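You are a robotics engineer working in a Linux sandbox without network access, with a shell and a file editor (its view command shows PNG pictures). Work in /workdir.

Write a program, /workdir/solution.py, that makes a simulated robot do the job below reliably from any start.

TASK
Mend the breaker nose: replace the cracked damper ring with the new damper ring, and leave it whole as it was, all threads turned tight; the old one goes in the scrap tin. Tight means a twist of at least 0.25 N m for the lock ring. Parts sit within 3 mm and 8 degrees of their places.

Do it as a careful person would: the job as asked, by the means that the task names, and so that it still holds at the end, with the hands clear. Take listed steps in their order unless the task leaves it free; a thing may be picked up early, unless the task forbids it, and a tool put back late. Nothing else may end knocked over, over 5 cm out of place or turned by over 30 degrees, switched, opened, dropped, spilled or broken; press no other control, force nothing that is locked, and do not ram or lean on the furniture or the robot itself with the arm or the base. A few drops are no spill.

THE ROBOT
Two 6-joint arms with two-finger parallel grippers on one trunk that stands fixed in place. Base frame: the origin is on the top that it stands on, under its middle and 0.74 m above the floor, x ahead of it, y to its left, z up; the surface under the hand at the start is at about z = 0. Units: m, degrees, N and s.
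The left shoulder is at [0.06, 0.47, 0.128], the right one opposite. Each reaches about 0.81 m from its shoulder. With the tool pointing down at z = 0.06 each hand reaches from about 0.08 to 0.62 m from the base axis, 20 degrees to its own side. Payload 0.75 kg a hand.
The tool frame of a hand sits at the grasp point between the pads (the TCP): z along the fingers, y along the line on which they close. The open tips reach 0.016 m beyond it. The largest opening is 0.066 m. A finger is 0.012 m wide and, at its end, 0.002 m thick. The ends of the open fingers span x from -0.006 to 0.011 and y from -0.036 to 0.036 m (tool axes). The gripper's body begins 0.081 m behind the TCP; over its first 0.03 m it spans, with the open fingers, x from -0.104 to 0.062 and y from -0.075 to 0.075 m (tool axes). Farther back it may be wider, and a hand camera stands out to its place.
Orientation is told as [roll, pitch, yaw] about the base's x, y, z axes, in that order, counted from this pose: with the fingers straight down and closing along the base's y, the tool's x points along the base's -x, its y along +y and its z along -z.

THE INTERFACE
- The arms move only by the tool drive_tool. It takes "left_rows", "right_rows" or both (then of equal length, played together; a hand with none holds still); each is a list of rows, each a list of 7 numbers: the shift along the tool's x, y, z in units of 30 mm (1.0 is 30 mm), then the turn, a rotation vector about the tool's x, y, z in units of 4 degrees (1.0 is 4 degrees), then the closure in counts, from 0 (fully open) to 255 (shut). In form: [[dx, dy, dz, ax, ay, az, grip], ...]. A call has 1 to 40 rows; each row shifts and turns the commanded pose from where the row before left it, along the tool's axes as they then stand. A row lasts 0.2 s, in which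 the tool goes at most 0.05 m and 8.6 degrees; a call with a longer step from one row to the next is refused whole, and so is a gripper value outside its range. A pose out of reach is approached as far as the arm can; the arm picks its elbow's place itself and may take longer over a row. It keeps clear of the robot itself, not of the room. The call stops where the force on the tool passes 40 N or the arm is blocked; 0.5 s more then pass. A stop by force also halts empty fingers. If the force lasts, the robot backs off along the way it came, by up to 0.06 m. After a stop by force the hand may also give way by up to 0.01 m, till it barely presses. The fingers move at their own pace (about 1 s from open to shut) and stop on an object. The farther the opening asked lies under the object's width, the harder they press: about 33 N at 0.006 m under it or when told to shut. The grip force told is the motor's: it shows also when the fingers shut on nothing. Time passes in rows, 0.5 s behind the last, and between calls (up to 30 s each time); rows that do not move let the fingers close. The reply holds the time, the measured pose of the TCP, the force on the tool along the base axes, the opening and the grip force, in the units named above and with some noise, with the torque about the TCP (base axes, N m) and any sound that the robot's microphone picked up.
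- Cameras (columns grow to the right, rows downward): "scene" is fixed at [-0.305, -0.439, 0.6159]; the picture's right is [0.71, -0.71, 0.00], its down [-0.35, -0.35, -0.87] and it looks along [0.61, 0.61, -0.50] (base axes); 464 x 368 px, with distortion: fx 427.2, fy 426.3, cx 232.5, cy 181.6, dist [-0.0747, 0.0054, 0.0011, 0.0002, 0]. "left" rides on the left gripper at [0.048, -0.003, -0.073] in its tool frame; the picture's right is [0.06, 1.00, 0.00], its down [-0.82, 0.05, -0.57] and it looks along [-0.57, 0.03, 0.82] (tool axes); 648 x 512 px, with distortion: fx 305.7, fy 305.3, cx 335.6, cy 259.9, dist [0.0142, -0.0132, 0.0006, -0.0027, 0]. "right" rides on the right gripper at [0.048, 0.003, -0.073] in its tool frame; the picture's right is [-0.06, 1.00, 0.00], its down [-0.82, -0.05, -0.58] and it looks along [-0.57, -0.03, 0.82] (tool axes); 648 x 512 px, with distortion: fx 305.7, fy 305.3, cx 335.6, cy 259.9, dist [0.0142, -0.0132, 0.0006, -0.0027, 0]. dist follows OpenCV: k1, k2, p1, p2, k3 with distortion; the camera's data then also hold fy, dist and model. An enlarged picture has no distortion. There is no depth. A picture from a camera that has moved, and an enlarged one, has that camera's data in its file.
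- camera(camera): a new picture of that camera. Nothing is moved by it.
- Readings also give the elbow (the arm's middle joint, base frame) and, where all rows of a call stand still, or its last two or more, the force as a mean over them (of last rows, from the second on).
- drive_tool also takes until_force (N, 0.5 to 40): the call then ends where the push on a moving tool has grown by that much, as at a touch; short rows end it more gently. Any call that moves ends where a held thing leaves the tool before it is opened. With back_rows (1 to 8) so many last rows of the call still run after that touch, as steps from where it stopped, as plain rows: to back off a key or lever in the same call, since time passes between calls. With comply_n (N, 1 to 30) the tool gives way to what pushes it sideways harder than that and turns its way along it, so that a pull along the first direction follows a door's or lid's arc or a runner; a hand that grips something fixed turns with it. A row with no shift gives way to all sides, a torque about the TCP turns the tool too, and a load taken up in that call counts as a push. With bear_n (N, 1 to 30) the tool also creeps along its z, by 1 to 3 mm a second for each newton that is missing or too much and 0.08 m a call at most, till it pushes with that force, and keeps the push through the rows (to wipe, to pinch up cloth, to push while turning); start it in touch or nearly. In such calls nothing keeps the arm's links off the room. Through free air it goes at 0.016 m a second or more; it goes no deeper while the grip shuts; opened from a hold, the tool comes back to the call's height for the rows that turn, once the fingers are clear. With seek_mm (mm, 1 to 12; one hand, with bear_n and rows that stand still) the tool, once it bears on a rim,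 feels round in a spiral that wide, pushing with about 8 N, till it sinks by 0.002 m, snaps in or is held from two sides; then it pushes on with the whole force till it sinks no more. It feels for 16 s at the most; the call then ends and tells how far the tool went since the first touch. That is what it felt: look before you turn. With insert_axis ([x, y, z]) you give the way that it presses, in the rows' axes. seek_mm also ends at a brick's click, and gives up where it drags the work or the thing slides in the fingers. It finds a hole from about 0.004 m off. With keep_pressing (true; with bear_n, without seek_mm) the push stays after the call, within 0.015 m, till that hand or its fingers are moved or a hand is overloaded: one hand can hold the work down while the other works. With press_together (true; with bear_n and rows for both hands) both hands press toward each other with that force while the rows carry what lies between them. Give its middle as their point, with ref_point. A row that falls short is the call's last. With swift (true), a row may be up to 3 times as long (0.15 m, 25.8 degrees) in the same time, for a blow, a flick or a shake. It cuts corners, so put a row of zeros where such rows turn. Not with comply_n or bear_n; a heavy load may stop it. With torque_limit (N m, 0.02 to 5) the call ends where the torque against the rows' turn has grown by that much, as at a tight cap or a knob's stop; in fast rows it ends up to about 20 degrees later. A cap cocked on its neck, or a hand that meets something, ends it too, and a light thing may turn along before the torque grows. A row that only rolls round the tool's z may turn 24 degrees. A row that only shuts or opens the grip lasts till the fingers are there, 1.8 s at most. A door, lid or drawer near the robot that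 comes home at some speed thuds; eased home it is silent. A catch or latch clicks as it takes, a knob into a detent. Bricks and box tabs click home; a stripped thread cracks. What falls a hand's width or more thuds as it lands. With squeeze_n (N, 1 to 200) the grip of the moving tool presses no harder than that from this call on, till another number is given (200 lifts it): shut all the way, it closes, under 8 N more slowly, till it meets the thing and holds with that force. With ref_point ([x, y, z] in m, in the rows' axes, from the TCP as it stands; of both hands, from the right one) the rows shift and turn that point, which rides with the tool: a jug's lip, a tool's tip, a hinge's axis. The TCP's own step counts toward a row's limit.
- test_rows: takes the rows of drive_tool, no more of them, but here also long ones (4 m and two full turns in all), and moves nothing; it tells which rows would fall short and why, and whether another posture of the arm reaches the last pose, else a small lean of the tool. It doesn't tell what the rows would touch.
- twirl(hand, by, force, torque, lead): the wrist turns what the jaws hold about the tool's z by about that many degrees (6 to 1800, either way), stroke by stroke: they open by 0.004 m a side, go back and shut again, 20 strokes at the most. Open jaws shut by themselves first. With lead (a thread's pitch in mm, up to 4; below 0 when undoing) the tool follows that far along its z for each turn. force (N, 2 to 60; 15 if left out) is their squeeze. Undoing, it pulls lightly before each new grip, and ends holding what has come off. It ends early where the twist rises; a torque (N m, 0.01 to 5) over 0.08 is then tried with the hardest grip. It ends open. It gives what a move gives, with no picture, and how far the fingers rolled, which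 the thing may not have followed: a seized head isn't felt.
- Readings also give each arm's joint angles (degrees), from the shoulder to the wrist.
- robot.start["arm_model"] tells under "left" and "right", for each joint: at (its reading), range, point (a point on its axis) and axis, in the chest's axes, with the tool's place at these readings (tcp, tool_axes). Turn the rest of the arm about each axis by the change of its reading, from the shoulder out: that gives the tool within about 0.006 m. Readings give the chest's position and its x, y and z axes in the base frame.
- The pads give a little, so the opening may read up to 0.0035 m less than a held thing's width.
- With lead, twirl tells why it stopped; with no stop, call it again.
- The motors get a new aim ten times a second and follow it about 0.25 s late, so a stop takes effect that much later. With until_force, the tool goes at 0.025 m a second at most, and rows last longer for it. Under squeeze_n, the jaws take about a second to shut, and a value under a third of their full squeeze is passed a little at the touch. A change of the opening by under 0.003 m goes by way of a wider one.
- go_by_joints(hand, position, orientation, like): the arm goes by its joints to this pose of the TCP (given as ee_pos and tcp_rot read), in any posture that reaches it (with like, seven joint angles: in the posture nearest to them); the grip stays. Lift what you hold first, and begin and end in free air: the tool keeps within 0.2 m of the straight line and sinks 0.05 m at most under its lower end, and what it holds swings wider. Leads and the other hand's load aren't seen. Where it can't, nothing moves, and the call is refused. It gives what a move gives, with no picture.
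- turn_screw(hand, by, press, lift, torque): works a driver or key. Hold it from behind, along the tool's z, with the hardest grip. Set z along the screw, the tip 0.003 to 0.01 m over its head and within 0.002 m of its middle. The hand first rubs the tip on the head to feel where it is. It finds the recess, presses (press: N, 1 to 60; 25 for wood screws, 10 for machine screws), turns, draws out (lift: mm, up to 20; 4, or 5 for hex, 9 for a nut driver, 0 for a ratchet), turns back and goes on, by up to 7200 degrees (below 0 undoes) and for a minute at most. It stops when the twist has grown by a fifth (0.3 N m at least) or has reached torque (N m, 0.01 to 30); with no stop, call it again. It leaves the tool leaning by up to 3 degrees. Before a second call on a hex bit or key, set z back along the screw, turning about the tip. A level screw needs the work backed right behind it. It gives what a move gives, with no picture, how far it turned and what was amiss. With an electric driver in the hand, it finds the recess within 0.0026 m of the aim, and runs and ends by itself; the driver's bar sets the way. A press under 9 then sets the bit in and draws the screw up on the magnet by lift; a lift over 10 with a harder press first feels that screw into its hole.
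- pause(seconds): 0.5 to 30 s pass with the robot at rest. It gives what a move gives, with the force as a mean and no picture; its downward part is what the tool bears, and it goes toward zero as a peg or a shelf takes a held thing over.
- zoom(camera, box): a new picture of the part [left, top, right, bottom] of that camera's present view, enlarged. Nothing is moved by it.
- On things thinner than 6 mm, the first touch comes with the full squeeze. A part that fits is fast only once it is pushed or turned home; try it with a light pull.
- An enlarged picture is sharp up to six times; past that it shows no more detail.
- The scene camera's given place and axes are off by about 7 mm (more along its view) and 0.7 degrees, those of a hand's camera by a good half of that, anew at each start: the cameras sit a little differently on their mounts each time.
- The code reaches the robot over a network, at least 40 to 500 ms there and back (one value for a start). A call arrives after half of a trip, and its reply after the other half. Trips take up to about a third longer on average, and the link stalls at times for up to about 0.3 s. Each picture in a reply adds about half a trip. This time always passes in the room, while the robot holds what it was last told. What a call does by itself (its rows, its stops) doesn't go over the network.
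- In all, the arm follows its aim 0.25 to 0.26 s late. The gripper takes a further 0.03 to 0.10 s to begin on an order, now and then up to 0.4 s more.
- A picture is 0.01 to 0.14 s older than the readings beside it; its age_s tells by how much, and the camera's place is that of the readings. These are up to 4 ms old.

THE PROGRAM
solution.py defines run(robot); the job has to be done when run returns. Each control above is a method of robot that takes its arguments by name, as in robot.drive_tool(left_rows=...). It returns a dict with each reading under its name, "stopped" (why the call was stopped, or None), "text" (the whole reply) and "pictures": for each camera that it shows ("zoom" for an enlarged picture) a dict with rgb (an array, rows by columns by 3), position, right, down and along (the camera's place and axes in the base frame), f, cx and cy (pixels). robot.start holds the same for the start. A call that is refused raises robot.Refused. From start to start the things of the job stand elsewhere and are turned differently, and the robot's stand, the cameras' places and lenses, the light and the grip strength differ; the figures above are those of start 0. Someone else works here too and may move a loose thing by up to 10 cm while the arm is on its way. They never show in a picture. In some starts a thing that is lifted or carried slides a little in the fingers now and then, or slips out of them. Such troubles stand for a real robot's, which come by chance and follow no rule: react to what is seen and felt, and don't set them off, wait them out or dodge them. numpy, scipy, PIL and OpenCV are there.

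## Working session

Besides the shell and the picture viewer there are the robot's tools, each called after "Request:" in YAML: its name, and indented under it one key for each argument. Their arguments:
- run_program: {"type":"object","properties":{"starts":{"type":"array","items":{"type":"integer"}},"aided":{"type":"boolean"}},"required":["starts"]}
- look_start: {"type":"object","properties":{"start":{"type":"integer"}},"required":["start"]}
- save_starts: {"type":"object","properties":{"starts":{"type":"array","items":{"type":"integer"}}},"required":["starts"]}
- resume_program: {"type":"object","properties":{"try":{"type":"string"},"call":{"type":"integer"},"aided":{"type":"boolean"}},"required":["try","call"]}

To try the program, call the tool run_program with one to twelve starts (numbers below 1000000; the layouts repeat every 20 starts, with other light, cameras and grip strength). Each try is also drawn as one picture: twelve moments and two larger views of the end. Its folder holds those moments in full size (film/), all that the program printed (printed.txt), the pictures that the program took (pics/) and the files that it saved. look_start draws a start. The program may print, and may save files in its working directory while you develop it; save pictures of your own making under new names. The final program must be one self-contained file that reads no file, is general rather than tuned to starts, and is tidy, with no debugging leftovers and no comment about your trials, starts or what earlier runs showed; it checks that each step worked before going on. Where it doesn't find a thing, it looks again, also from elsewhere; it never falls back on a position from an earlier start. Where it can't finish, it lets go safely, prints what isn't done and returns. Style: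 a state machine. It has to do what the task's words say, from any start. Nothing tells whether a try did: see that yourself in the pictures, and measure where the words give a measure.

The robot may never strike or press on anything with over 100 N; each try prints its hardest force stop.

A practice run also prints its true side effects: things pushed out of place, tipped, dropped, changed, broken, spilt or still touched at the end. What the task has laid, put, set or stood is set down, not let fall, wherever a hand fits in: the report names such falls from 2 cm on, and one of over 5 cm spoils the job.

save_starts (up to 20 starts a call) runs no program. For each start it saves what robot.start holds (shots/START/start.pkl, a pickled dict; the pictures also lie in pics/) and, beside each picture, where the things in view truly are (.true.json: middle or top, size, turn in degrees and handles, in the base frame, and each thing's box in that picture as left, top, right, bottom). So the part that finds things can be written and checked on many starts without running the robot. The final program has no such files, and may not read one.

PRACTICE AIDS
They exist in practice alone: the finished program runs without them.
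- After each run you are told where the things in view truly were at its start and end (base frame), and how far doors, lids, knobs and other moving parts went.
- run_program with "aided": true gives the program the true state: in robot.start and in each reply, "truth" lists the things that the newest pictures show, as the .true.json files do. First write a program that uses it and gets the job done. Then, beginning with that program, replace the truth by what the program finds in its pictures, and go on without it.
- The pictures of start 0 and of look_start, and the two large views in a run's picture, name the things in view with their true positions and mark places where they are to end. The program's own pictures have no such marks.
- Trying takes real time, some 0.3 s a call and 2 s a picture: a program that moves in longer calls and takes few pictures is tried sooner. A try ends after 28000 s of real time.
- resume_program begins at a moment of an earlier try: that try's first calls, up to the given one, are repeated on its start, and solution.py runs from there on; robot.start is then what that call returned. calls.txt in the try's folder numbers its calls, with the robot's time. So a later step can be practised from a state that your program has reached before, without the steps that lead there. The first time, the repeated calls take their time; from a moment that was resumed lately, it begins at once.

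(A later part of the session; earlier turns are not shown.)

```bash
cd /workdir; ls; ls src dev runs | head -120; wc -l src/*
```

```text
dev
pics
runs
shots
solution.py
src
start0
v
dev:
R11.pkl
S.pkl
S12.pkl
__pycache__
a1.py
a2.py
a3.py
a4.py
a5.py
a6.py
build.py
cfg.py
chk.py
core.py
draw.py
e0.py
e1.py
e2.py
e3.py
e4.py
ed.py
exp.py
j.py
kin0.py
lab.py
lg.sh
m2.py
mont.py
plot.py
pm.py
rec.py
t1.py
t10.py
t11.py
t12.py
t13.py
t14.py
t2.py
t3.py
t4.py
t5.py
t6.py
t7.py
t8.py
t9.py
vis0.py

runs:
002_start10
003_start0
003_start8
004_start0
004_start14
004_start6
004_start8
005_start0
005_start14
005_start8
006_start8
007_start2
007_start8
008_start2
008_start8
009_start8
010_start8
011_start8
012_start100
012_start103
012_start105
012_start106
012_start107
012_start110
012_start111
012_start113
012_start114
012_start115
012_start118
012_start119
013_start8
014_start5
014_start8
015_start20
015_start21
015_start23
015_start24
015_start27
015_start30
015_start31
015_start32
015_start34
015_start35
015_start38
015_start39
016_start20
016_start22
016_start24
016_start26
016_start27
016_start29
016_start30
016_start32
016_start36
016_start37
016_start38
016_start39
017_start20
017_start22
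017_start24
017_start26
017_start27
017_start29
017_start30
017_start32
017_start36
017_start37
017_start38
017_start39

src:
   17 src/00_head.py
   54 src/10_geometry.py
  168 src/20_edges.py
   34 src/30_fingers.py
   44 src/35_table.py
  103 src/40_jig.py
   25 src/45_tin.py
  111 src/50_parts.py
  272 src/60_arm.py
  144 src/70_bench.py
  488 src/80_job.py
 1460 total
```

```bash
cd /workdir; cat src/00_head.py src/60_arm.py
```

```text
"""Mends the breaker nose: swaps its cracked damper ring for the new one.

Lengths are in metres and angles in radians. Poses are 4 x 4 matrices in the base frame.
"""
from collections import namedtuple
from enum import Enum

import cv2
import numpy as np
from scipy.spatial.transform import Rotation

MM = 1e-3
DEG = np.pi / 180


class Trouble(Exception):
    """A step did not work."""
# ---------------------------------------------------------------- the arms

JOINTS = [0, 1, 3, 4, 5, 6]
SHOULDER, ROLL = 1, 5
ALL_JOINTS, BUT_SHOULDER = np.ones(6), np.arange(6) != SHOULDER
LOWEST = np.array([-30, -10, 26, -60, -60, -169]) * DEG
HIGHEST = np.array([120, 67, 170, 60, 122, 169]) * DEG
STICKING = np.array([0.15, 1.05, 0.38, 0.25, 0.28, 0.35]) * DEG
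SAG = np.array([0, -0.35, 0, 0.3, 0, 0]) * DEG
WIDEST = 66 * MM
TIP = 16 * MM


def hand_at(position, yaw):
    """The tool's pose with the fingers straight down and their tips at that place."""
    return level(position, yaw) @ pose(TIP * UP, FINGERS_DOWN)


def senses(turns):
    return np.clip(turns / (0.1 * DEG), -1, 1)


class Chain:
    """An arm's kinematics, as its motors know them."""

    def __init__(self, start, side):
        model = start["arm_model"][side]
        chest = np.array(start["chest position"])
        self.home = np.radians(model["at"])[JOINTS]
        self.points = np.array(model["point"])[JOINTS] + chest
        self.axes = [axis / norm(axis) for axis in np.array(model["axis"])[JOINTS]]
        axes = Rotation.from_matrix(np.array(model["tool_axes"]).T).as_matrix()
        self.tool = pose(model["tcp"] + chest, axes)

    def forward(self, joints):
        """The tool's pose and Jacobian."""
        link, axes, points = np.eye(4), [], []
        for axis, point, angle in zip(self.axes, self.points, joints - self.home):
            axes.append(link[:3, :3] @ axis)
            points.append(carried(link, point))
            rotation = turn(axis * angle)
            link = link @ pose(point - rotation @ point, rotation)
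        tool = link @ self.tool
        return tool, np.c_[np.cross(axes, tool[:3, 3] - points), axes].T

    def solve(self, goal, joints, moving=ALL_JOINTS):
        """The joints, from these on, that bring the tool nearest to the goal."""
        weight = np.array([1, 1, 1, 0.05, 0.05, 0.05])
        for _ in range(15):
            tool, slope = self.forward(joints)
            slope = slope * moving * weight[:, None]
            miss = gap(goal, tool) * weight
            step = np.linalg.solve(slope.T @ slope + 1e-7 * np.eye(6), slope.T @ miss)
            joints = joints + step / max(1, abs(step).max() / 0.4)
            if abs(step).max() < 1e-5:
                break
        return joints


class Arm:
    """One arm, moved by the true pose of its tool, which it learns from sightings of the jig.

    The bias holds what the six joints truly have beyond their readings, a shift of the whole arm
    and a shift of the fingers off the wrist's axis.
    """

    def __init__(self, robot, side):
        self.robot, self.side = robot, side
        self.chain = Chain(robot.start, side)
        self.inward = -np.sign(self.chain.points[SHOULDER][1])
        view = View(robot.start["pictures"][side])
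        fit = fit_fingers(view, self.chain.tool, robot.start[side + "_grip_width"])
        self.told_mount = inverse(self.chain.tool) @ view.camera
        self.mount, self.mount_count = inverse(fit.frame) @ view.camera, fit.count
        self.forget()
        self.lag, self.sticking = SAG, STICKING
        self.closure = 0.0
        self.read(robot.start)
        self.aim = self.joints

    # What the arm knows

    def forget(self):
        self.bias = np.zeros(11)
        self.doubt = np.diag([*np.array([4, 1, 1, 3, 3, 4]) * DEG, *np.array([40, 40, 2, 1.5, 1.5]) * MM]) ** 2
        self.sighted_at = None

    def read(self, reply):
        side = self.side
        rotation = Rotation.from_euler("xyz", reply[side + "_tcp_rot"], degrees=True).as_matrix()
        told = pose(reply[side + "_ee_pos"], rotation @ FINGERS_DOWN)
        rounded = np.radians(reply[side + "_joint angles"])[JOINTS]
        self.joints = self.chain.solve(told, rounded, BUT_SHOULDER)
        self.opening = reply[side + "_grip_width"]
        self.squeeze = reply[side + "_gripper_force"]
        self.twist = reply[side + "_wrist_torque"][2]
        self.reply = reply

    def tool_at(self, joints, bias=None):
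        bias = self.bias if bias is None else bias
        return pose(bias[6:9]) @ self.chain.forward(joints + bias[:6])[0] @ pose([*bias[9:], 0])

    @property
    def tool(self):
        return self.tool_at(self.joints)

    @property
    def tips(self):
        return carried(self.tool, TIP * UP)

    @property
    def yaw(self):
        return bearing(-self.tool[:, 0])

    @property
    def shoulder(self):
        return (self.chain.points[SHOULDER] + self.bias[6:9]) * [1, 1, 0]

    def distance(self, position):
        return norm((position - self.shoulder)[..., :2], axis=-1)

    def post(self, swing, distance, height, roll=0):
        """A pose at that distance from the shoulder; swing and roll are in degrees, inward."""
        way = turn(self.inward * swing * DEG * UP)[:, 0]
        return hand_at(self.shoulder + distance * way + height * UP, self.inward * (swing + roll) * DEG)

    def outward(self, position):
        return bearing(position - self.shoulder)

    def joints_for(self, tool, near=None, moving=ALL_JOINTS):
        """The readings at which the tool truly has that pose."""
        if near is None:
            outward = self.outward(tool[:3, 3])
            roll = wrapped(outward - bearing(-tool[:, 0]))
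            near = np.array([self.inward * outward, 0.3, 1.3, 0, 1.5, self.inward * roll])
        goal = pose(-self.bias[6:9]) @ tool @ pose([*-self.bias[9:], 0])
        return wrapped(self.chain.solve(goal, near + self.bias[:6], moving) - self.bias[:6])

    def reaches(self, tool):
        joints = self.joints_for(tool)
        return (norm(gap(tool, self.tool_at(joints))) < 1e-4
                and (joints > LOWEST).all() and (joints < HIGHEST).all())

    def within_reach(self, tool):
        """That pose, eased as little as the arm needs: near by moved out, far off leant and drawn in."""
        tips = carried(tool, TIP * UP)
        out = turn(self.outward(tips) * UP)[:, 0]
        for step in range(16):
            if self.distance(tips) < 0.36:
                shift, lean = step, 0
            else:
                shift, lean = min(6 - step, 0), min(step, 6)
            eased = nudged(tool, np.r_[out * shift * 15 * MM, np.cross(out, UP) * lean * 3 * DEG], tips)
            if self.reaches(eased):
                return eased
        raise Trouble(f"the {self.side} arm does not reach that far")

    def look(self, find_mount=False):
        """A new picture of the hand's camera, with the camera's true pose."""
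        view = View(self.robot.camera(camera=self.side)["pictures"][self.side])
        self.joints = self.chain.solve(view.camera @ inverse(self.told_mount), self.joints)
        if find_mount:
            view.camera = self.tool @ self.told_mount
            fit = fit_fingers(view, self.tool, self.opening)
            if fit.count > self.mount_count:
                self.mount, self.mount_count = inverse(fit.frame) @ view.camera, fit.count
        view.camera = self.tool @ self.mount
        cover_fingers(view, self.tool, self.opening)
        return view

    def learn(self, view, fit, jig):
        """Corrects the bias by a sighting of the jig (a Kalman step)."""
        if self.sighted_at is not None:
            moved = min(1.0, 0.1 + norm(self.joints - self.sighted_at))
            self.doubt[:6, :6] += moved * np.diag(np.array([0.1, 0.1, 0.1, 0.3, 0.3, 0.2]) * DEG) ** 2
        self.sighted_at = self.joints
        seen = self.mount @ inverse(view.camera) @ fit.frame
        noise = 4 * inverse(fit.information + np.eye(6))
        noise += np.diag([0.1 * MM] * 3 + [0.03 * DEG] * 3) ** 2

        def miss_at(bias):
            return gap(inverse(jig) @ self.tool_at(self.joints, bias) @ seen, np.eye(4))

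        bias = self.bias
        for _ in range(3):
            miss, slope = slopes(miss_at, bias)
            gain = self.doubt @ slope.T @ inverse(slope @ self.doubt @ slope.T + noise)
            bias = self.bias - gain @ (miss + slope @ (self.bias - bias))
        self.bias, self.doubt = bias, self.doubt - gain @ slope @ self.doubt
        view.camera = self.tool @ self.mount

    # What the arm does

    def roll_rows(self, angle, swing):
        """Rows that turn the hand about its own axis, anticlockwise from above."""
        count = int(np.ceil(abs(angle) / swing + 1e-9))
        self.aim = self.aim - self.inward * angle * np.eye(6)[ROLL]
        return [[0, 0, 0, 0, 0, float(-angle / count / (4 * DEG)), self.closure]] * count

    def rows_to(self, joints, stride=35 * MM):
        """Rows that take the command along a straight line to the pose of these joints."""
        roll = self.inward * (self.aim - joints)[ROLL]
        rows = self.roll_rows(roll, 22 * DEG) if abs(roll) > 45 * DEG else []
        here, there = (self.chain.forward(end)[0] for end in (self.aim, joints))
        way = gap(there, here)
        count = int(np.ceil(max(1, norm(way[:3]) / stride, norm(way[3:]) / (7 * DEG))))
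        for between in np.linspace(self.aim, joints, count + 1)[1:]:
            there = pose(here[:3, 3] + way[:3] / count, self.chain.forward(between)[0][:3, :3])
            step = gap(inverse(here) @ there, np.eye(4)) / ([30 * MM] * 3 + [4 * DEG] * 3)
            rows.append([*step.tolist(), self.closure])
            here = there
        self.aim = joints
        return rows

    def still(self, count):
        return [[0.0] * 6 + [self.closure]] * count

    def drive(self, rows, **options):
        """Plays the rows, and tells whether they ran to their end."""
        for first in range(0, len(rows), 40):
            options[self.side + "_rows"] = rows[first:first + 40]
            self.read(self.robot.drive_tool(**options))
            if self.reply["stopped"] or "as far as the arm can" in self.reply["text"]:
                self.aim = self.joints
                return False
        return True

    def move(self, *tools, stride=35 * MM, halt=1):
        """Goes through the poses. Each joint is led by its friction and eased at the end."""
        rows, joints = [], self.joints
        for tool in tools:
            before, joints = joints, self.joints_for(tool)
            lead = self.sticking * senses(joints - before)
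            rows += self.rows_to(joints + self.lag + lead, stride) + self.still(halt)
        if not self.drive(rows + self.still(2 - halt) + self.rows_to(joints + self.lag)):
            raise Trouble(f"the {self.side} arm was stopped: {self.reply['stopped'] or 'out of reach'}")

    def glide(self, tool, stride=4 * MM):
        """Goes there slowly, along a straight line."""
        start, way = self.tool, gap(tool, self.tool)
        count = int(np.ceil(max(1, norm(way[:3]) / stride)))
        self.move(*(nudged(start, way * (step + 1) / count) for step in range(count)), halt=0)

    def settle(self, tool, sideways, upright, tries=10):
        """Trims the pose in free air, sparing the shoulder, which sticks most."""
        for attempt in range(tries + 1):
            miss = gap(tool, self.tool)
            there = norm(miss[:2]) < sideways and abs(miss[2]) < upright and norm(miss[3:]) < 1.3 * DEG
            if there or attempt == tries:
                return there
            joints = self.joints_for(tool, self.joints, BUT_SHOULDER)
            if norm(gap(tool, self.tool_at(joints))[3:]) > 0.7 * DEG:
                joints = self.joints_for(tool)
            sense = senses(joints - self.joints)
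            self.move(self.tool_at(joints), stride=10 * MM)
            short = joints - self.joints
            self.lag = np.clip(self.lag + 0.2 * short, SAG - 0.8 * DEG, SAG + 0.8 * DEG)
            self.sticking = np.clip(self.sticking + 0.3 * short * sense, 0.3 * STICKING, 1.6 * STICKING)

    def roll(self, angle, swing, **options):
        """Rolls the hand, and tells how far it turned."""
        before = self.joints[ROLL]
        self.drive(self.roll_rows(angle, swing), **options)
        return self.inward * (before - self.joints[ROLL])

    def spread(self, opening):
        """Sets the opening for the moves to come."""
        self.closure = float(np.interp(opening / MM, [0, 6, 18.8, 35, 50, 66], [255, 230, 180, 120, 60, 0]))

    def grip(self, opening):
        self.spread(opening)
        self.drive(self.still(2))
```

```bash
cd /workdir; cat src/70_bench.py
```

```text
# ---------------------------------------------------------------- what stands on the bench

WHOLE = [NEW, COLLAR, SLEEVE, LOCK, CAP]
PLATE_HALF = np.array([56, 62]) * MM
HOVER = 45 * MM


def open_for(part):
    return min(2 * part.radius + 14 * MM, WIDEST)


def underside(opening):
    """Points on the hand's fingers, camera and body, in the tool's frame."""
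    def slab(back, front, half, rise):
        return np.array([(x, y, 16 - rise) for x in np.linspace(back, front, int(front - back) // 8 + 2)
                         for y in np.linspace(-half, half, int(half) // 4 + 2)]) * MM

    half = opening / 2 / MM
    return np.vstack([slab(-3, 9, half + 2, 0), slab(-9, 12, half + 9, 15), slab(-14, 15, half + 16, 31),
                      slab(-27, 18, half + 42, 60), slab(30, 68, 22, 72), slab(-104, 62, 75, 97)])


class Bench:
    """What is known of the jig, the tin, the parts and the free table round them."""

    def __init__(self):
        self.jig = self.tin = self.mast = None
        self.stack = [OLD, COLLAR, SLEEVE, LOCK, CAP]
        self.loose = {}
        self.wood = np.zeros(TABLE.shape[:2], bool)
        self.from_tall = None

    @property
    def nose(self):
        return self.jig[:3, 3]

    @property
    def drums(self):
        return [(part.radius + MM, part.seat, part.seat + part.height) for part in self.stack]

    @property
    def scrapped(self):
        return OLD in self.loose and self.in_tin(self.loose[OLD])

    def in_tin(self, position):
        return outside_box(position, self.tin, TIN_HALF) < -15 * MM

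    def from_mast(self, points):
        """How far points lie from the axis of the robot's mast, which leans back."""
        x, y = np.moveaxis(points - self.mast, -1, 0)[:2]
        return np.hypot(np.maximum(x, 0), y)

    def cover_nose(self, view):
        for radius, foot, top in [*JIG_DRUMS, *self.drums]:
            if view.shows(view.pixels(drum(radius, foot, top), self.jig)).any():
                view.cover(drum(radius + MM, foot, top), self.jig)

    def chart(self, views):
        """Charts the bare table, the tin and whatever else is big enough to be tall."""
        for view in views:
            self.cover_nose(view)
            tints, shown = from_above(view, 0)
            eye = view.camera[:3, 3]
            self.wood |= blurred(wooden(tints) & shown & around(eye, 1.4 * eye[2]), 3 * MM) > 0.7
        tin, clearness = max((find_tin(view, ~around(self.nose, 0.1)) for view in views),
                             key=lambda trial: trial[1])
        if clearness < 0.72:
            raise Trouble("the scrap tin was not seen")
        self.tin = tin
        low = (self.wood | (outside_box(TABLE, self.jig, PLATE_HALF) < 15 * MM)
               | (outside_box(TABLE, tin, TIN_HALF) < 15 * MM))
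        self.from_tall = depth_in(depth_in(~low) < 32 * MM) - np.maximum(depth_in(~low), 32 * MM)

    def find(self, view, part, near=None):
        """Looks for a loose part in the picture, and notes its place if it shows."""
        region = self.from_tall > 0
        if near is not None:
            region = region & around(near, 0.14)
        for floor, within in [(0.0, ~self.in_tin(TABLE)), (TIN_FLOOR, self.in_tin(TABLE))]:
            place = find_part(view, part, region & within, floor)
            if place is not None:
                self.loose[part] = place
                return True
        return False

    def track_tin(self, view):
        """Looks for the tin near where it was, and notes its pose if it shows."""
        self.cover_nose(view)
        tin, clearness = find_tin(view, around(self.tin[:3, 3], 0.14) & ~around(self.nose, 0.1))
        if clearness > 0.5:
            self.tin = tin
        return clearness > 0.5

    def vacant(self, view, part, place):
        """Whether bare table, or the tin's floor, still shows round the place. If not, that is charted."""
        self.cover_nose(view)
        tints, shown = from_above(view, place[2])
        if self.in_tin(place):
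            strange = (tints[..., RED] + tints[..., YELLOW] > -0.12) & self.in_tin(TABLE)
        else:
            strange = ~wooden(tints) & around(place, part.radius + 15 * MM)
        strange = blurred(shown & strange, 3 * MM) > 0.7
        if strange.sum() > 40:
            self.wood &= ~strange
        return strange.sum() <= 40

    def clearance(self, points, part):
        """How far the points keep from all things but that part."""
        z = points[:, 2]
        posts = [(self.nose, radius, top) for radius, _, top in [*JIG_DRUMS, *self.drums]]
        posts += [(place, other.radius, other.height) for other, place in self.loose.items() if other != part]
        gaps = [np.maximum(norm((points - place)[:, :2], axis=1) - radius, z - top)
                for place, radius, top in posts]
        return np.min([*gaps, np.maximum(outside_box(points, self.jig, PLATE_HALF), z - 12 * MM),
                       np.maximum(abs(outside_box(points, self.tin, TIN_HALF - MM)) - 2 * MM, z - TIN_RIM),
                       at_cells(self.from_tall, points) + 0.4 * z, self.from_mast(points) - 25 * MM])

    def best_grasp(self, arm, part, place, liked_yaw=None):
        """The hand's pose at a part lying there, and how far it keeps from other things."""
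        outward = arm.outward(place)
        liked_yaw = outward if liked_yaw is None else liked_yaw
        shape, trials = underside(open_for(part)), []
        for yaw in [liked_yaw, *(outward + np.arange(-150, 151, 10) * DEG)]:
            tool = hand_at(place + part.pinch * UP, yaw)
            room = self.clearance(carried(tool, shape), part)
            trials.append((min(room, 20 * MM) - 2 * MM * abs(wrapped(yaw - liked_yaw)), room, tool))
        for _, room, tool in sorted(trials, key=lambda trial: -trial[0])[:6]:
            if arm.reaches(tool) and arm.reaches(raised(tool, HOVER)):
                return tool, room
        return None, -1

    def free_spot(self, part, arms):
        """A place on the bare table, near the nose, where these arms can leave and take the part."""
        free = (depth_in(self.wood) > part.radius + 22 * MM) & (outside_box(TABLE, self.tin, TIN_HALF) > 55 * MM)
        free &= (self.from_tall > 65 * MM) & (self.from_mast(TABLE) > 0.14)
        for other, place in self.loose.items():
            free &= ~around(place, part.radius + other.radius + 42 * MM)
        cost = norm((TABLE - self.nose)[..., :2], axis=2)
        for arm in arms:
            cost += 0.8 * np.maximum(abs(arm.distance(TABLE) - 0.39), 0.05)
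        for place in peaks(free / cost, 60, 12 * MM):
            if all(self.best_grasp(arm, part, place)[1] > 18 * MM for arm in arms):
                return place
        raise Trouble(f"there is no free place for the {part.name}")
```

```bash
cd /workdir; sed -n 1,420p src/80_job.py
```

```text
# ---------------------------------------------------------------- the job

State = Enum("State", "SURVEY CHART CHOOSE UNSCREW TAKE_OFF PUT_DOWN SEARCH PICK_UP SLIDE_ON SCREW "
                      "INSPECT RECOVER GIVE_UP WITHDRAW DONE")
CARRY, POISE = 175 * MM, 161 * MM
FROM_MAST = 175 * MM
PAD = 1.5 * MM
PITCH = 1.5 * MM
THREAD = 3 * 360 * DEG
STROKE = 300 * DEG
TIGHT, WELL_TIGHT = 0.38, 0.5  # N m as read: the twist asked for, the wrist's friction and a margin
MOST_STEPS, MOST_TROUBLES = 160, 14


class Job:
    """The state machine. Each state is a method of its name, which returns the next state."""

    def __init__(self, robot):
        self.robot = robot
        self.bench = Bench()
        self.arms = [Arm(robot, side) for side in ("left", "right")]
        self.arm = self.arms[1]
        self.views = {}
        self.part = None
        self.held = None  # the held part's pose in the tool's frame
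        self.proud = 0.0  # how far the top part sits above its seat
        self.undone = 0.0  # how far the lock ring is turned back
        self.tight = True
        self.parked_yaw = {}
        self.steps = self.troubles = 0

    def run(self):
        state = State.SURVEY
        while state != State.DONE:
            state = self.step(state)
        for lack in self.lacks():
            print("Not done:", lack)

    def step(self, state):
        self.steps += 1
        ending = state in (State.GIVE_UP, State.WITHDRAW)
        if not ending and (self.steps > MOST_STEPS or self.troubles > MOST_TROUBLES):
            return State.GIVE_UP
        try:
            return getattr(self, state.name.lower())()
        except (Trouble, self.robot.Refused) as trouble:
            print(f"{state.name}: {trouble}")
            self.troubles += 1
            return State(state.value + 1) if ending else State.RECOVER

    def lacks(self):
        if not self.bench.scrapped:
            yield f"the {OLD.name} is not in the scrap tin"
        yield from (f"the {part.name} is not on the nose" for part in WHOLE if part not in self.bench.stack)
        if not self.tight:
            yield f"the {LOCK.name} is not tight"

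    # Moving

    def aloft(self, tool):
        """The pose above this one at which the hand and its load pass over the spindle."""
        lowest = (tool @ self.held)[2, 3] if self.held is not None else tool[2, 3] - TIP
        return self.arm.within_reach(raised(tool, max(0, CARRY - lowest)))

    def off_mast(self, tool):
        """That pose, shifted till the hand can roll without meeting the robot's mast."""
        if self.bench.mast is None:
            return tool
        away = (tool[:3, 3] - self.bench.mast) * [1, 1, 0]
        return pose(away * max(0, FROM_MAST / norm(away) - 1)) @ tool

    def travel(self, tool):
        """Goes up, and across to above that pose."""
        route = [self.arm.tool]
        for point in map(self.aloft, (route[0], self.off_mast(route[0]), self.off_mast(tool), tool)):
            way = gap(point, route[-1])
            if norm(way[:3]) > 7 * MM or norm(way[3:]) > 4 * DEG:
                route.append(point)
        if route[1:]:
            self.arm.move(*route[1:])

    def rest(self):
        self.travel(self.arm.post(68, 0.33, 0.3))
        self.travel(self.arm.post(25, 0.33, 0.32))

    def use(self, arm):
        if arm is not self.arm:
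            self.rest()
            self.arm = arm
            self.travel(arm.post(68, 0.33, 0.3))

    def at_nose(self, height, roll=0.0):
        """The hand's pose with its fingertips at that height on the spindle."""
        return hand_at(self.bench.nose + height * UP, self.arm.outward(self.bench.nose) + roll)

    def placing(self, tool, place):
        """That pose of the hand, shifted so that the held part's foot is at the place."""
        return pose(place - (tool @ self.held)[:3, 3]) @ tool

    def press(self, tool, distance):
        """Commands the hand that far up or down along the pose's upright; tells how far it went."""
        before = self.arm.tool[2, 3]
        self.arm.glide(raised(tool, before + distance - tool[2, 3]))
        return (self.arm.tool[2, 3] - before) * np.sign(distance)

    # Gripping

    def straddle(self, tool):
        """Brings the open fingers round the part, lining them up just above it."""
        arm, part = self.arm, self.part
        over = raised(tool, part.height - part.pinch + 12 * MM)
        above = arm.tool[2, 3] - over[2, 3]
        if above > 30 * MM:
            arm.glide(over, 10 * MM)
        if above > -8 * MM:
            if not arm.settle(raised(over, arm.tool[2, 3] - over[2, 3]), 3.5 * MM, 6 * MM):
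                raise Trouble(f"the fingers did not settle over the {part.name}")
            arm.glide(raised(tool, 2 * MM), 8 * MM)
        if not (arm.settle(tool, 1.1 * MM, 1.4 * MM, 4) or arm.settle(tool, 1.8 * MM, 2 * MM)):
            raise Trouble(f"the fingers did not settle round the {part.name}")

    def pinch(self, shut=False):
        """Grips the part. Unless shut, the fingers stop short of the spindle if the part slips out."""
        self.arm.grip(0 if shut else 2 * self.part.bore)
        if not self.grips():
            raise Trouble(f"the fingers missed the {self.part.name}")

    def grips(self):
        return self.arm.squeeze > 8 and abs(self.arm.opening + 1.3 * MM - 2 * self.part.radius) < 2.5 * MM

    def let_go(self):
        self.arm.grip(open_for(self.part))
        self.held = None

    @property
    def foot(self):
        return (self.arm.tool @ self.held)[2, 3]

    @property
    def seat(self):
        """The height at which the part's foot rests on the spindle."""
        turns = np.clip(self.undone, 0, THREAD) / (360 * DEG)
        return self.part.seat + (PITCH * turns if self.part == LOCK else 0)

    def take_hold(self, roll=0.0, shut=False):
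        """Grips the top part on the spindle, with the wrist at that roll; returns the hand's pose."""
        arm, part = self.arm, self.part
        tool = self.at_nose(self.seat + self.proud + part.pinch, roll) @ pose([0 if shut else -PAD, 0, 0])
        if norm(gap(tool, arm.tool)[:3]) < 12 * MM:
            self.let_go()
            arm.move(raised(tool, 2 * MM))
        else:
            arm.spread(open_for(part))
            self.travel(tool)
        self.sight()
        self.straddle(tool)
        self.pinch(shut)
        return tool

    def draw_off(self):
        """Lifts the held part along the spindle, if it is there, till it is clear."""
        arm, nose = self.arm, self.bench.nose
        for height in (SHAFT_TOP + 6 * MM, CARRY):
            if norm((arm.tips - nose)[:2]) < 25 * MM and self.foot < height - 5 * MM:
                arm.glide(arm.within_reach(self.placing(hand_at(nose, arm.yaw), nose + height * UP)), 5 * MM)
        if not self.grips():
            raise Trouble(f"the {self.part.name} slipped")

    # Looking

    def look(self):
        """A picture from the working hand; it also tells how the held part lies in the fingers."""
        arm, part, view = self.arm, self.part, self.arm.look()
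        if self.held is not None:
            if not self.grips():
                raise Trouble(f"the {part.name} slipped")
            body = drum(part.radius + MM, 0, part.height)
            view.cover(body, arm.tool @ self.held, 0)
            fit = fit_part(view, part, arm.tool @ self.held, [3 * MM, 0.3 * MM, 2 * MM, 0.2 * DEG, 3 * DEG])
            if fit.share > 0.5:
                self.held = inverse(arm.tool) @ fit.frame
            cover_fingers(view, arm.tool, arm.opening)
            view.cover(body, arm.tool @ self.held)
        return view

    def sight(self):
        """A picture by which the arm, if the jig shows well, corrects where it takes itself to be."""
        view = self.look()
        fit = fit_jig(view, self.bench.jig, self.bench.drums)
        if fit.share > 0.8 and fit.count > 90:
            self.arm.learn(view, fit, self.bench.jig)
        return view

    def seen_on_spindle(self):
        """Looks from above whether the part is on the spindle, and notes if it is clearly too high."""
        self.travel(self.at_nose(CARRY))
        foot = find_on_spindle(self.sight(), self.part, self.bench.jig)
        self.proud = foot - self.seat if foot and foot > self.seat + 4.5 * MM else 0.0
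        return foot is not None

    # Deciding

    def carrier(self, place):
        """The arm to take the part at that place: if possible one that also reaches its goal."""
        bench = self.bench
        goal = bench.tin[:3, 3] if self.part == OLD else None
        arms = [arm for arm in self.arms if self.serves(arm, place)]
        if not arms:
            raise Trouble(f"no hand gets at the {self.part.name}")
        return min(arms, key=lambda arm: (not self.serves(arm, goal), max(
            arm.distance(bench.nose if end is None else end) for end in (place, goal))))

    def serves(self, arm, place):
        """Whether the arm can take or leave the part at that place; None stands for the spindle."""
        nose, part = self.bench.nose, self.part
        if place is not None:
            return self.bench.best_grasp(arm, part, place)[1] > 0
        foot = SHAFT_TOP + 6 * MM if part == OLD else POISE + 10 * MM
        return (arm is min(self.arms, key=lambda other: other.distance(nose))
                or arm.reaches(hand_at(nose + (foot + part.pinch) * UP, arm.outward(nose))))

    def removal(self):
        """The state that gets the top part off the spindle."""
        return State.UNSCREW if self.part == LOCK and self.undone < THREAD else State.TAKE_OFF

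    def delivery(self):
        """The state that brings the held part on."""
        stack = self.bench.stack + [self.part]
        return State.SLIDE_ON if stack == WHOLE[:len(stack)] and self.serves(self.arm, None) else State.PUT_DOWN

    # States

    def survey(self):
        """An arm finds the jig, learns its own errors by it from all round, and looks over the table."""
        arm, bench = self.arms[len(self.views)], self.bench
        arm.spread(WIDEST)
        self.use(arm)
        for swing, roll in np.roll([(68, 0), (57, 0), (79, 0), (68, -30)], -self.troubles, 0):
            self.travel(arm.post(swing, 0.32, 0.28, roll))
            arm.forget()
            views = [arm.look(find_mount=True)]
            fit = find_jig(views[0], blue_places(views[0]), bench.drums)
            if fit:
                break
        else:
            raise Trouble("the jig was not seen")
        if not self.views:
            bench.jig = level(fit.frame[:3, 3] * [1, 1, 0], bearing(fit.frame[:, 0]))
        arm.learn(views[0], fit, bench.jig)
        for back, height, roll in [(60, 220, 0), (30, 200, -150), (0, 190, -65)]:
            way = turn(arm.outward(bench.nose) * UP)[:, 0]
            self.travel(pose(-back * MM * way) @ self.at_nose(height * MM, arm.inward * roll * DEG))
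            views.append(arm.look())
            fit = find_jig(views[-1], [bench.jig], bench.drums)
            if not fit:
                raise Trouble("the jig was lost from sight")
            arm.learn(views[-1], fit, bench.jig)
        for swing, roll in [(76, -75), (50, -20)]:
            self.travel(arm.post(swing, 0.33, 0.29, roll))
            views.append(arm.look())
        self.views[arm.side] = views
        return State.SURVEY if len(self.views) < len(self.arms) else State.CHART

    def chart(self):
        bench, views = self.bench, sum(self.views.values(), [])
        self.views = {}
        bench.chart(views)
        bench.mast = np.mean([arm.bias[6:9] for arm in self.arms], 0)
        for view in views:
            if bench.find(view, NEW):
                break
        return State.CHOOSE

    def choose(self):
        """Picks the next step from where the parts are."""
        bench, stack = self.bench, self.bench.stack
        if stack != WHOLE[:len(stack)]:
            self.part = stack[-1]
            self.use(self.carrier(None))
            return self.removal()
        if stack[-1:] == [LOCK] and not self.tight:
            self.part = LOCK
            self.use(self.carrier(None))
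            return State.SCREW
        if not bench.scrapped:
            self.part = OLD
        elif stack != WHOLE:
            self.part = WHOLE[len(stack)]
        else:
            return State.WITHDRAW
        if self.part not in bench.loose:
            return State.SEARCH
        self.use(self.carrier(bench.loose[self.part]))
        return State.PICK_UP

    def unscrew(self):
        self.take_hold(-STROKE / 2, shut=True)
        self.tight = False
        self.undone += self.arm.roll(STROKE, 15 * DEG)
        return self.removal()

    def take_off(self):
        arm, part, bench = self.arm, self.part, self.bench
        tool = self.take_hold()
        held = inverse(arm.tool) @ level(bench.nose + (self.seat + self.proud) * UP, arm.yaw)
        start = arm.tool[2, 3]
        for pull in (15, 21, 27, 33) if part == CAP else (15, 21):
            arm.glide(raised(tool, pull * MM))
            if arm.tool[2, 3] > start + 4.5 * MM:
                break
        else:
            arm.glide(tool)
            if part == LOCK:
                self.undone = THREAD - DEG
            raise Trouble(f"the {part.name} does not come off")
        self.held, self.proud = held, 0.0
        bench.stack.pop()
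        self.draw_off()
        return self.delivery()

    def put_down(self):
        """Sets the held part down: the old ring in the tin, any other on a free spot."""
        arm, part, bench = self.arm, self.part, self.bench
        scrap = part == OLD and self.serves(arm, bench.tin[:3, 3])
        place, tool = self.over_tin() if scrap else self.over_free_spot()
        arm.move(self.placing(tool, place + HOVER * UP))
        if not bench.vacant(self.look(), part, place):
            raise Trouble(f"the place for the {part.name} has changed")
        tool = self.placing(tool, place)
        arm.glide(raised(tool, 6 * MM), 8 * MM)
        for _ in range(4):
            if self.press(tool, -7 * MM) < 3.5 * MM and self.foot < place[2] + 3 * MM or self.foot < place[2]:
                break
        if self.foot > place[2] + 6 * MM:
            raise Trouble(f"the {part.name} met something on its way down")
        self.let_go()
        self.parked_yaw[part] = arm.yaw
        arm.glide(raised(tool, HOVER), 10 * MM)
        bench.find(self.look(), part, place)
        if scrap:
            self.over_tin()
        return State.CHOOSE

    def over_tin(self):
        """Follows the tin till it shows right below; returns its middle and the hand's pose there."""
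        bench = self.bench
        for aside in (0, -25, 30, -50, 0):
            place = bench.tin[:3, 3] + TIN_FLOOR * UP
            tool, room = bench.best_grasp(self.arm, OLD, place)
            if room < 0:
                raise Trouble("the hand does not get into the tin")
            self.travel(raised(tool, 0.19) @ pose([-aside * MM, 0, 0]))
            if bench.track_tin(self.look()) and norm((bench.tin[:3, 3] - place)[:2]) < 12 * MM:
                return bench.tin[:3, 3] + TIN_FLOOR * UP, tool
        raise Trouble("the scrap tin was not seen")

    def over_free_spot(self):
        """Goes to a spot that shows free; returns it and the hand's pose there."""
        bench, part = self.bench, self.part
        passing_on = part == OLD or not self.serves(self.arm, None)
        for _ in range(5):
            place = bench.free_spot(part, self.arms if passing_on else [self.arm])
            tool = bench.best_grasp(self.arm, part, place)[0]
            self.travel(tool)
            if bench.vacant(self.look(), part, place):
                return place, tool
        raise Trouble(f"there is no free place for the {part.name}")

    def search(self):
        """Looks over the whole table for the part, with one hand after the other."""
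        for arm in sorted(self.arms, key=lambda other: other is not self.arm):
            self.use(arm)
            for post in [None, (68, 0.33, 0.29, 0), (50, 0.33, 0.29, -20), (76, 0.33, 0.29, -75),
                         (70, 0.4, 0.26, -150), (72, 0.44, 0.22, 80), (60, 0.46, 0.22, -60)]:
                self.travel(arm.post(*post) if post else arm.tool)
                view = self.look()
                self.bench.cover_nose(view)
                if self.bench.find(view, self.part):
                    return State.CHOOSE
        raise Trouble(f"the {self.part.name} was not seen")

    def pick_up(self):
        """Closes in on a loose part, looking again at each height, as it may have been moved."""
        arm, part, bench = self.arm, self.part, self.bench
        first = bench.loose[part]
        grasp = bench.best_grasp(arm, part, first, self.parked_yaw.get(part))[0] @ pose([-PAD, 0, 0])
        arm.spread(open_for(part))
        self.travel(grasp)
        for hovering in (False, True):
            del bench.loose[part]
            if not bench.find(self.look(), part, first) or norm(bench.loose[part] - first) > 12 * MM:
                return State.CHOOSE
            tool = pose(bench.loose[part] - first) @ grasp
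            if not hovering:
                arm.move(raised(tool, HOVER))
        self.straddle(tool)
        self.pinch()
        self.held = inverse(arm.tool) @ level(bench.loose.pop(part), arm.yaw)
        arm.glide(raised(tool, HOVER), 10 * MM)
        return self.delivery()

    def slide_on(self):
        """Lines the held part up over the spindle, and lowers it to its seat."""
        arm, part, bench = self.arm, self.part, self.bench
        if part == LOCK:
            self.undone = THREAD
        self.travel(self.at_nose(0))
        for offset in [(0, 0), (0, 0), (1, 0), (-1, 0), (0, 1), (0, -1)]:
            self.sight()
            over = self.placing(self.at_nose(0), bench.nose + np.r_[offset, 0] * 1.2 * MM + POISE * UP)
            arm.settle(arm.within_reach(over), 0.7 * MM, 4 * MM, 6)
            if self.lower(over):
                break
            self.draw_off()
        else:
            raise Trouble(f"the {part.name} does not go onto the spindle")
        self.let_go()
        bench.stack.append(part)
        arm.glide(self.aloft(self.at_nose(0)), 10 * MM)
        return State.INSPECT
```

```bash
cd /workdir; sed -n 420,490p src/80_job.py; cat dev/j.py; cat dev/lg.sh; cat dev/ed.py
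```

```text
        return State.INSPECT

    def lower(self, tool):
        """Feels the held part down the spindle, pressing lightly; tells whether it reached its seat."""
        stalls = 0
        while stalls < 2:
            on_shaft = self.foot < SHAFT_TOP - 4 * MM
            depth = max(self.foot - self.seat + 4 * MM, 7 * MM) if on_shaft else 9 * MM
            if self.part == CAP and self.foot < SPINDLE_TOP - 5 * MM:
                depth = (13 + 6 * stalls) * MM
            stalls = stalls + 1 if self.press(tool, -depth) < 1.5 * MM else 0
            if self.foot < self.seat + 0.7 * MM:
                return True
        return self.foot < self.seat + 2.5 * MM

    def screw(self):
        """One stroke of the lock ring; where the twist rises, it is tightened in small steps."""
        arm = self.arm
        self.press(self.take_hold(STROKE / 2, shut=True), -6 * MM)
        self.undone += arm.roll(-STROKE, (15 if self.undone > 1.3 * STROKE else 8) * DEG, torque_limit=0.15)
        if not arm.reply["stopped"] and self.undone > -THREAD:
            return State.SCREW
        if not -THREAD < self.undone < 400 * DEG:
            self.undone = max(self.undone, 0)
            return State.UNSCREW
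        twists = []
        while len(twists) < 10 and max(twists, default=0) < WELL_TIGHT:
            arm.roll(-2.5 * DEG, 3 * DEG)
            twists.append(arm.twist)
        self.let_go()
        if max(twists) < TIGHT:
            raise Trouble("the lock ring is not tight yet")
        self.tight, self.undone = True, 0.0
        return State.INSPECT

    def inspect(self):
        """Looks whether the top part has come to its seat; if not, it is taken off to go on anew."""
        return self.removal() if self.seen_on_spindle() and self.proud else State.CHOOSE

    def recover(self):
        """Gets the hand clear, and finds out where the part in hand has got to."""
        if self.bench.mast is None:
            return State.SURVEY
        if self.held is not None and self.grips():
            self.draw_off()
            return self.delivery()
        self.let_go()
        self.arm.glide(self.aloft(self.arm.tool), 10 * MM)
        if self.part in self.bench.stack or self.part in self.bench.loose or not self.seen_on_spindle():
            return State.CHOOSE
        self.bench.stack.append(self.part)
        return self.removal()

    def give_up(self):
        """Sets down what the hand holds."""
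        if self.held is not None and self.grips():
            self.draw_off()
            self.put_down()
        return State.WITHDRAW

    def withdraw(self):
        self.arm.grip(WIDEST)
        self.held = None
        self.rest()
        return State.DONE


def run(robot):
    Job(robot).run()
"""Development harness: logs what the job does."""
from rec import Rec
import sys,pickle,time,traceback,copy
np.set_printoptions(precision=1,suppress=True,linewidth=200)
SHORT={'dust cap':'cap','lock ring':'lock','grip sleeve':'sleeve','thrust collar':'collar','cracked damper ring':'old','new damper ring':'new','scrap tin':'tin','breaker leaflet':'leaf','extension bar':'bar'}
G={'truth':{},'notes':[]}
def note(s): G['notes'].append('%d %s'%(G['robot'].n,s));print('!!',s)
def wrap(owner,name,after):
    f=getattr(owner,name)
    def g(*a,**k):
        r=f(*a,**k);after(r,*a,**k);return r
    setattr(owner,name,g)
def after_drive(r,a,rows,**k):
    j=G['job'];n=j.bench.nose if j.bench.jig is not None else 0;R=a.reply;fr=[f.name for f in traceback.extract_stack()[:-2] if f.name not in('g','step','run','loop','<module>')][-3:]
    ex=[l[:110] for l in R['text'].split('\n') if not l.startswith(('left','right','chest','t:','head'))]
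    print(G['robot'].n,a.side[0],'/'.join(fr),len(rows),(a.tips-n)/MM,a.tool[:2,2]/DEG,'j6 %.0f w %.1f g %.0f'%(a.joints[5]/DEG,a.opening/MM,a.squeeze),np.round(R[a.side+'_force']),a.twist,
          ('foot %s'%(((a.tool@j.held)[:3,3]-n)/MM) if j.held is not None else ''),ex or '')
    if 'truth' in R: truth(R)
    for l in ex:
        if 'heard' in l and l not in('heard: pop','heard: snap'): note(l)
def truth(R):
    for t in R.get('truth') or []:
        if 'centre' in t and t['name'] in SHORT:
            k=SHORT[t['name']];c=np.r_[t['centre'][:2],t['foot_top_z'][0]]/MM;o=G['truth'].get(k)
            if k=='cap' and 'nose' not in G: G['nose']=c*[1,1,0]
            if o is None or abs(o[0]-c).max()>1.1 or abs(o[1]-t['tilt'])>1: print('   T',k,c-G.get('nose',0),'tilt',t['tilt'],'yaw',t['yaw']);G['truth'][k]=(c,t['tilt'])
wrap(core.Arm,'drive',after_drive)
wrap(core.Arm,'look',lambda r,a,**k:(print(G['robot'].n,'look'),truth(G['robot'].last),pickle.dump((G['robot'].n,r.camera,a.tool,a.opening,G['job'].bench.jig,G['job'].held,G['job'].part,list(G['job'].bench.stack)),G['views']),G['views'].flush()))
wrap(core,'find_jig',lambda r,*a:print('   JIG',r and '%.2f %d'%(r.share,r.count)))
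wrap(core,'find_on_spindle',lambda r,v,p,*a:print('   spindle',SHORT[p.name],r and round(r/MM,1)))
wrap(core,'fit_jig',lambda r,v,jig,*a:sys._getframe(2).f_code.co_name=='sight' and print('   jig %.2f'%r.share,r.count,(carried(r.frame,.15*UP)-carried(jig,.15*UP))/MM))
def after_part(r,v,p,g,s):
    if sys._getframe(2).f_code.co_name not in('find_part','find_on_spindle'):
        a=G['job'].arm;H=inverse(a.tool)@r.frame;print('   part',SHORT[p.name],'%.2f'%r.share,r.count,'tool',H[:3,3]/MM,H[:2,2]/DEG,'world',(r.frame[:3,3]-G['job'].bench.nose)/MM,looks_like(v,p,r.frame))
wrap(core,'fit_part',after_part)
wrap(core,'find_part',lambda r,v,p,*a:print('   find',SHORT[p.name],None if r is None else (r-G['job'].bench.nose)/MM))
wrap(core,'find_tin',lambda r,*a:r[1]>.5 and print('   tin %.2f'%r[1],(r[0][:3,3]-G['job'].bench.nose)/MM))
def save(job,state):
    r=job.robot;job.robot=None
    for a in job.arms:a.robot=None
    if state.name not in('SURVEY','CHART') or r.n==0: pickle.dump((r.n,job,state.name,G['truth'],G.get('nose',0)),open(f'state_{r.n}.pkl','wb'))
    job.robot=r
    for a in job.arms:a.robot=r
def loop(job,state):
    t0=time.time();G['job']=job;G['views']=open('views.pkl','wb')
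    while state!=State.DONE:
        save(job,state);print('==',job.robot.n,state.name,job.part and SHORT[job.part.name],'t %.0f real %.0f'%(job.arm.reply['t'],time.time()-t0));n=job.troubles;old=state
        try: state=job.step(state)
        except Exception: traceback.print_exc(file=sys.stdout);note('CRASH '+traceback.format_exc()[-200:]);break
        if job.troubles>n: sys.stdout.flush();note('%s %s'%(job.part and SHORT[job.part.name],open('log.txt').read().strip().split('\n')[-1][-70:]))
    return 'calls %d t %.0f real %.0f %s'%(job.robot.n,job.arm.reply['t'],time.time()-t0,G['notes'])
def run(robot):
    robot=G['robot']=Rec(robot)
    if robot.start['t']>1:
        n,job,state,G['truth'],G['nose']=pickle.load(open(open('/workdir/dev/resume.txt').read().strip(),'rb'));robot.n=n;job.robot=robot
        for a in job.arms:a.robot=robot
        return loop(job,State[state])
    truth(robot.start)
    return loop(Job(robot),State.SURVEY)
#!/bin/sh
# lg.sh run from to
sed -n "/$2/,/$3/p" /workdir/runs/$1/log.txt | sed 's/  */ /g; s/\[ /[/g; s/ \]/]/g; s/\/move//; s/take_off\///; s/put_down\///; s/straddle\///;s/_run_code\///;s/regrip_lock\///;s/\. / /g' | cut -c1-${W:-170}
def ed(f,*pairs):
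    f='/workdir/src/'+f;s=open(f).read()
    for p in pairs:
        if len(p)==2:
            assert s.count(p[0])==1,(s.count(p[0]),p[0]);s=s.replace(*p)
        else:
            i=s.index(p[0]);j=s.index(p[1],i+1) if p[1] else len(s);s=s[:i]+p[2]+s[j:]
    open(f,'w').write(s)
```

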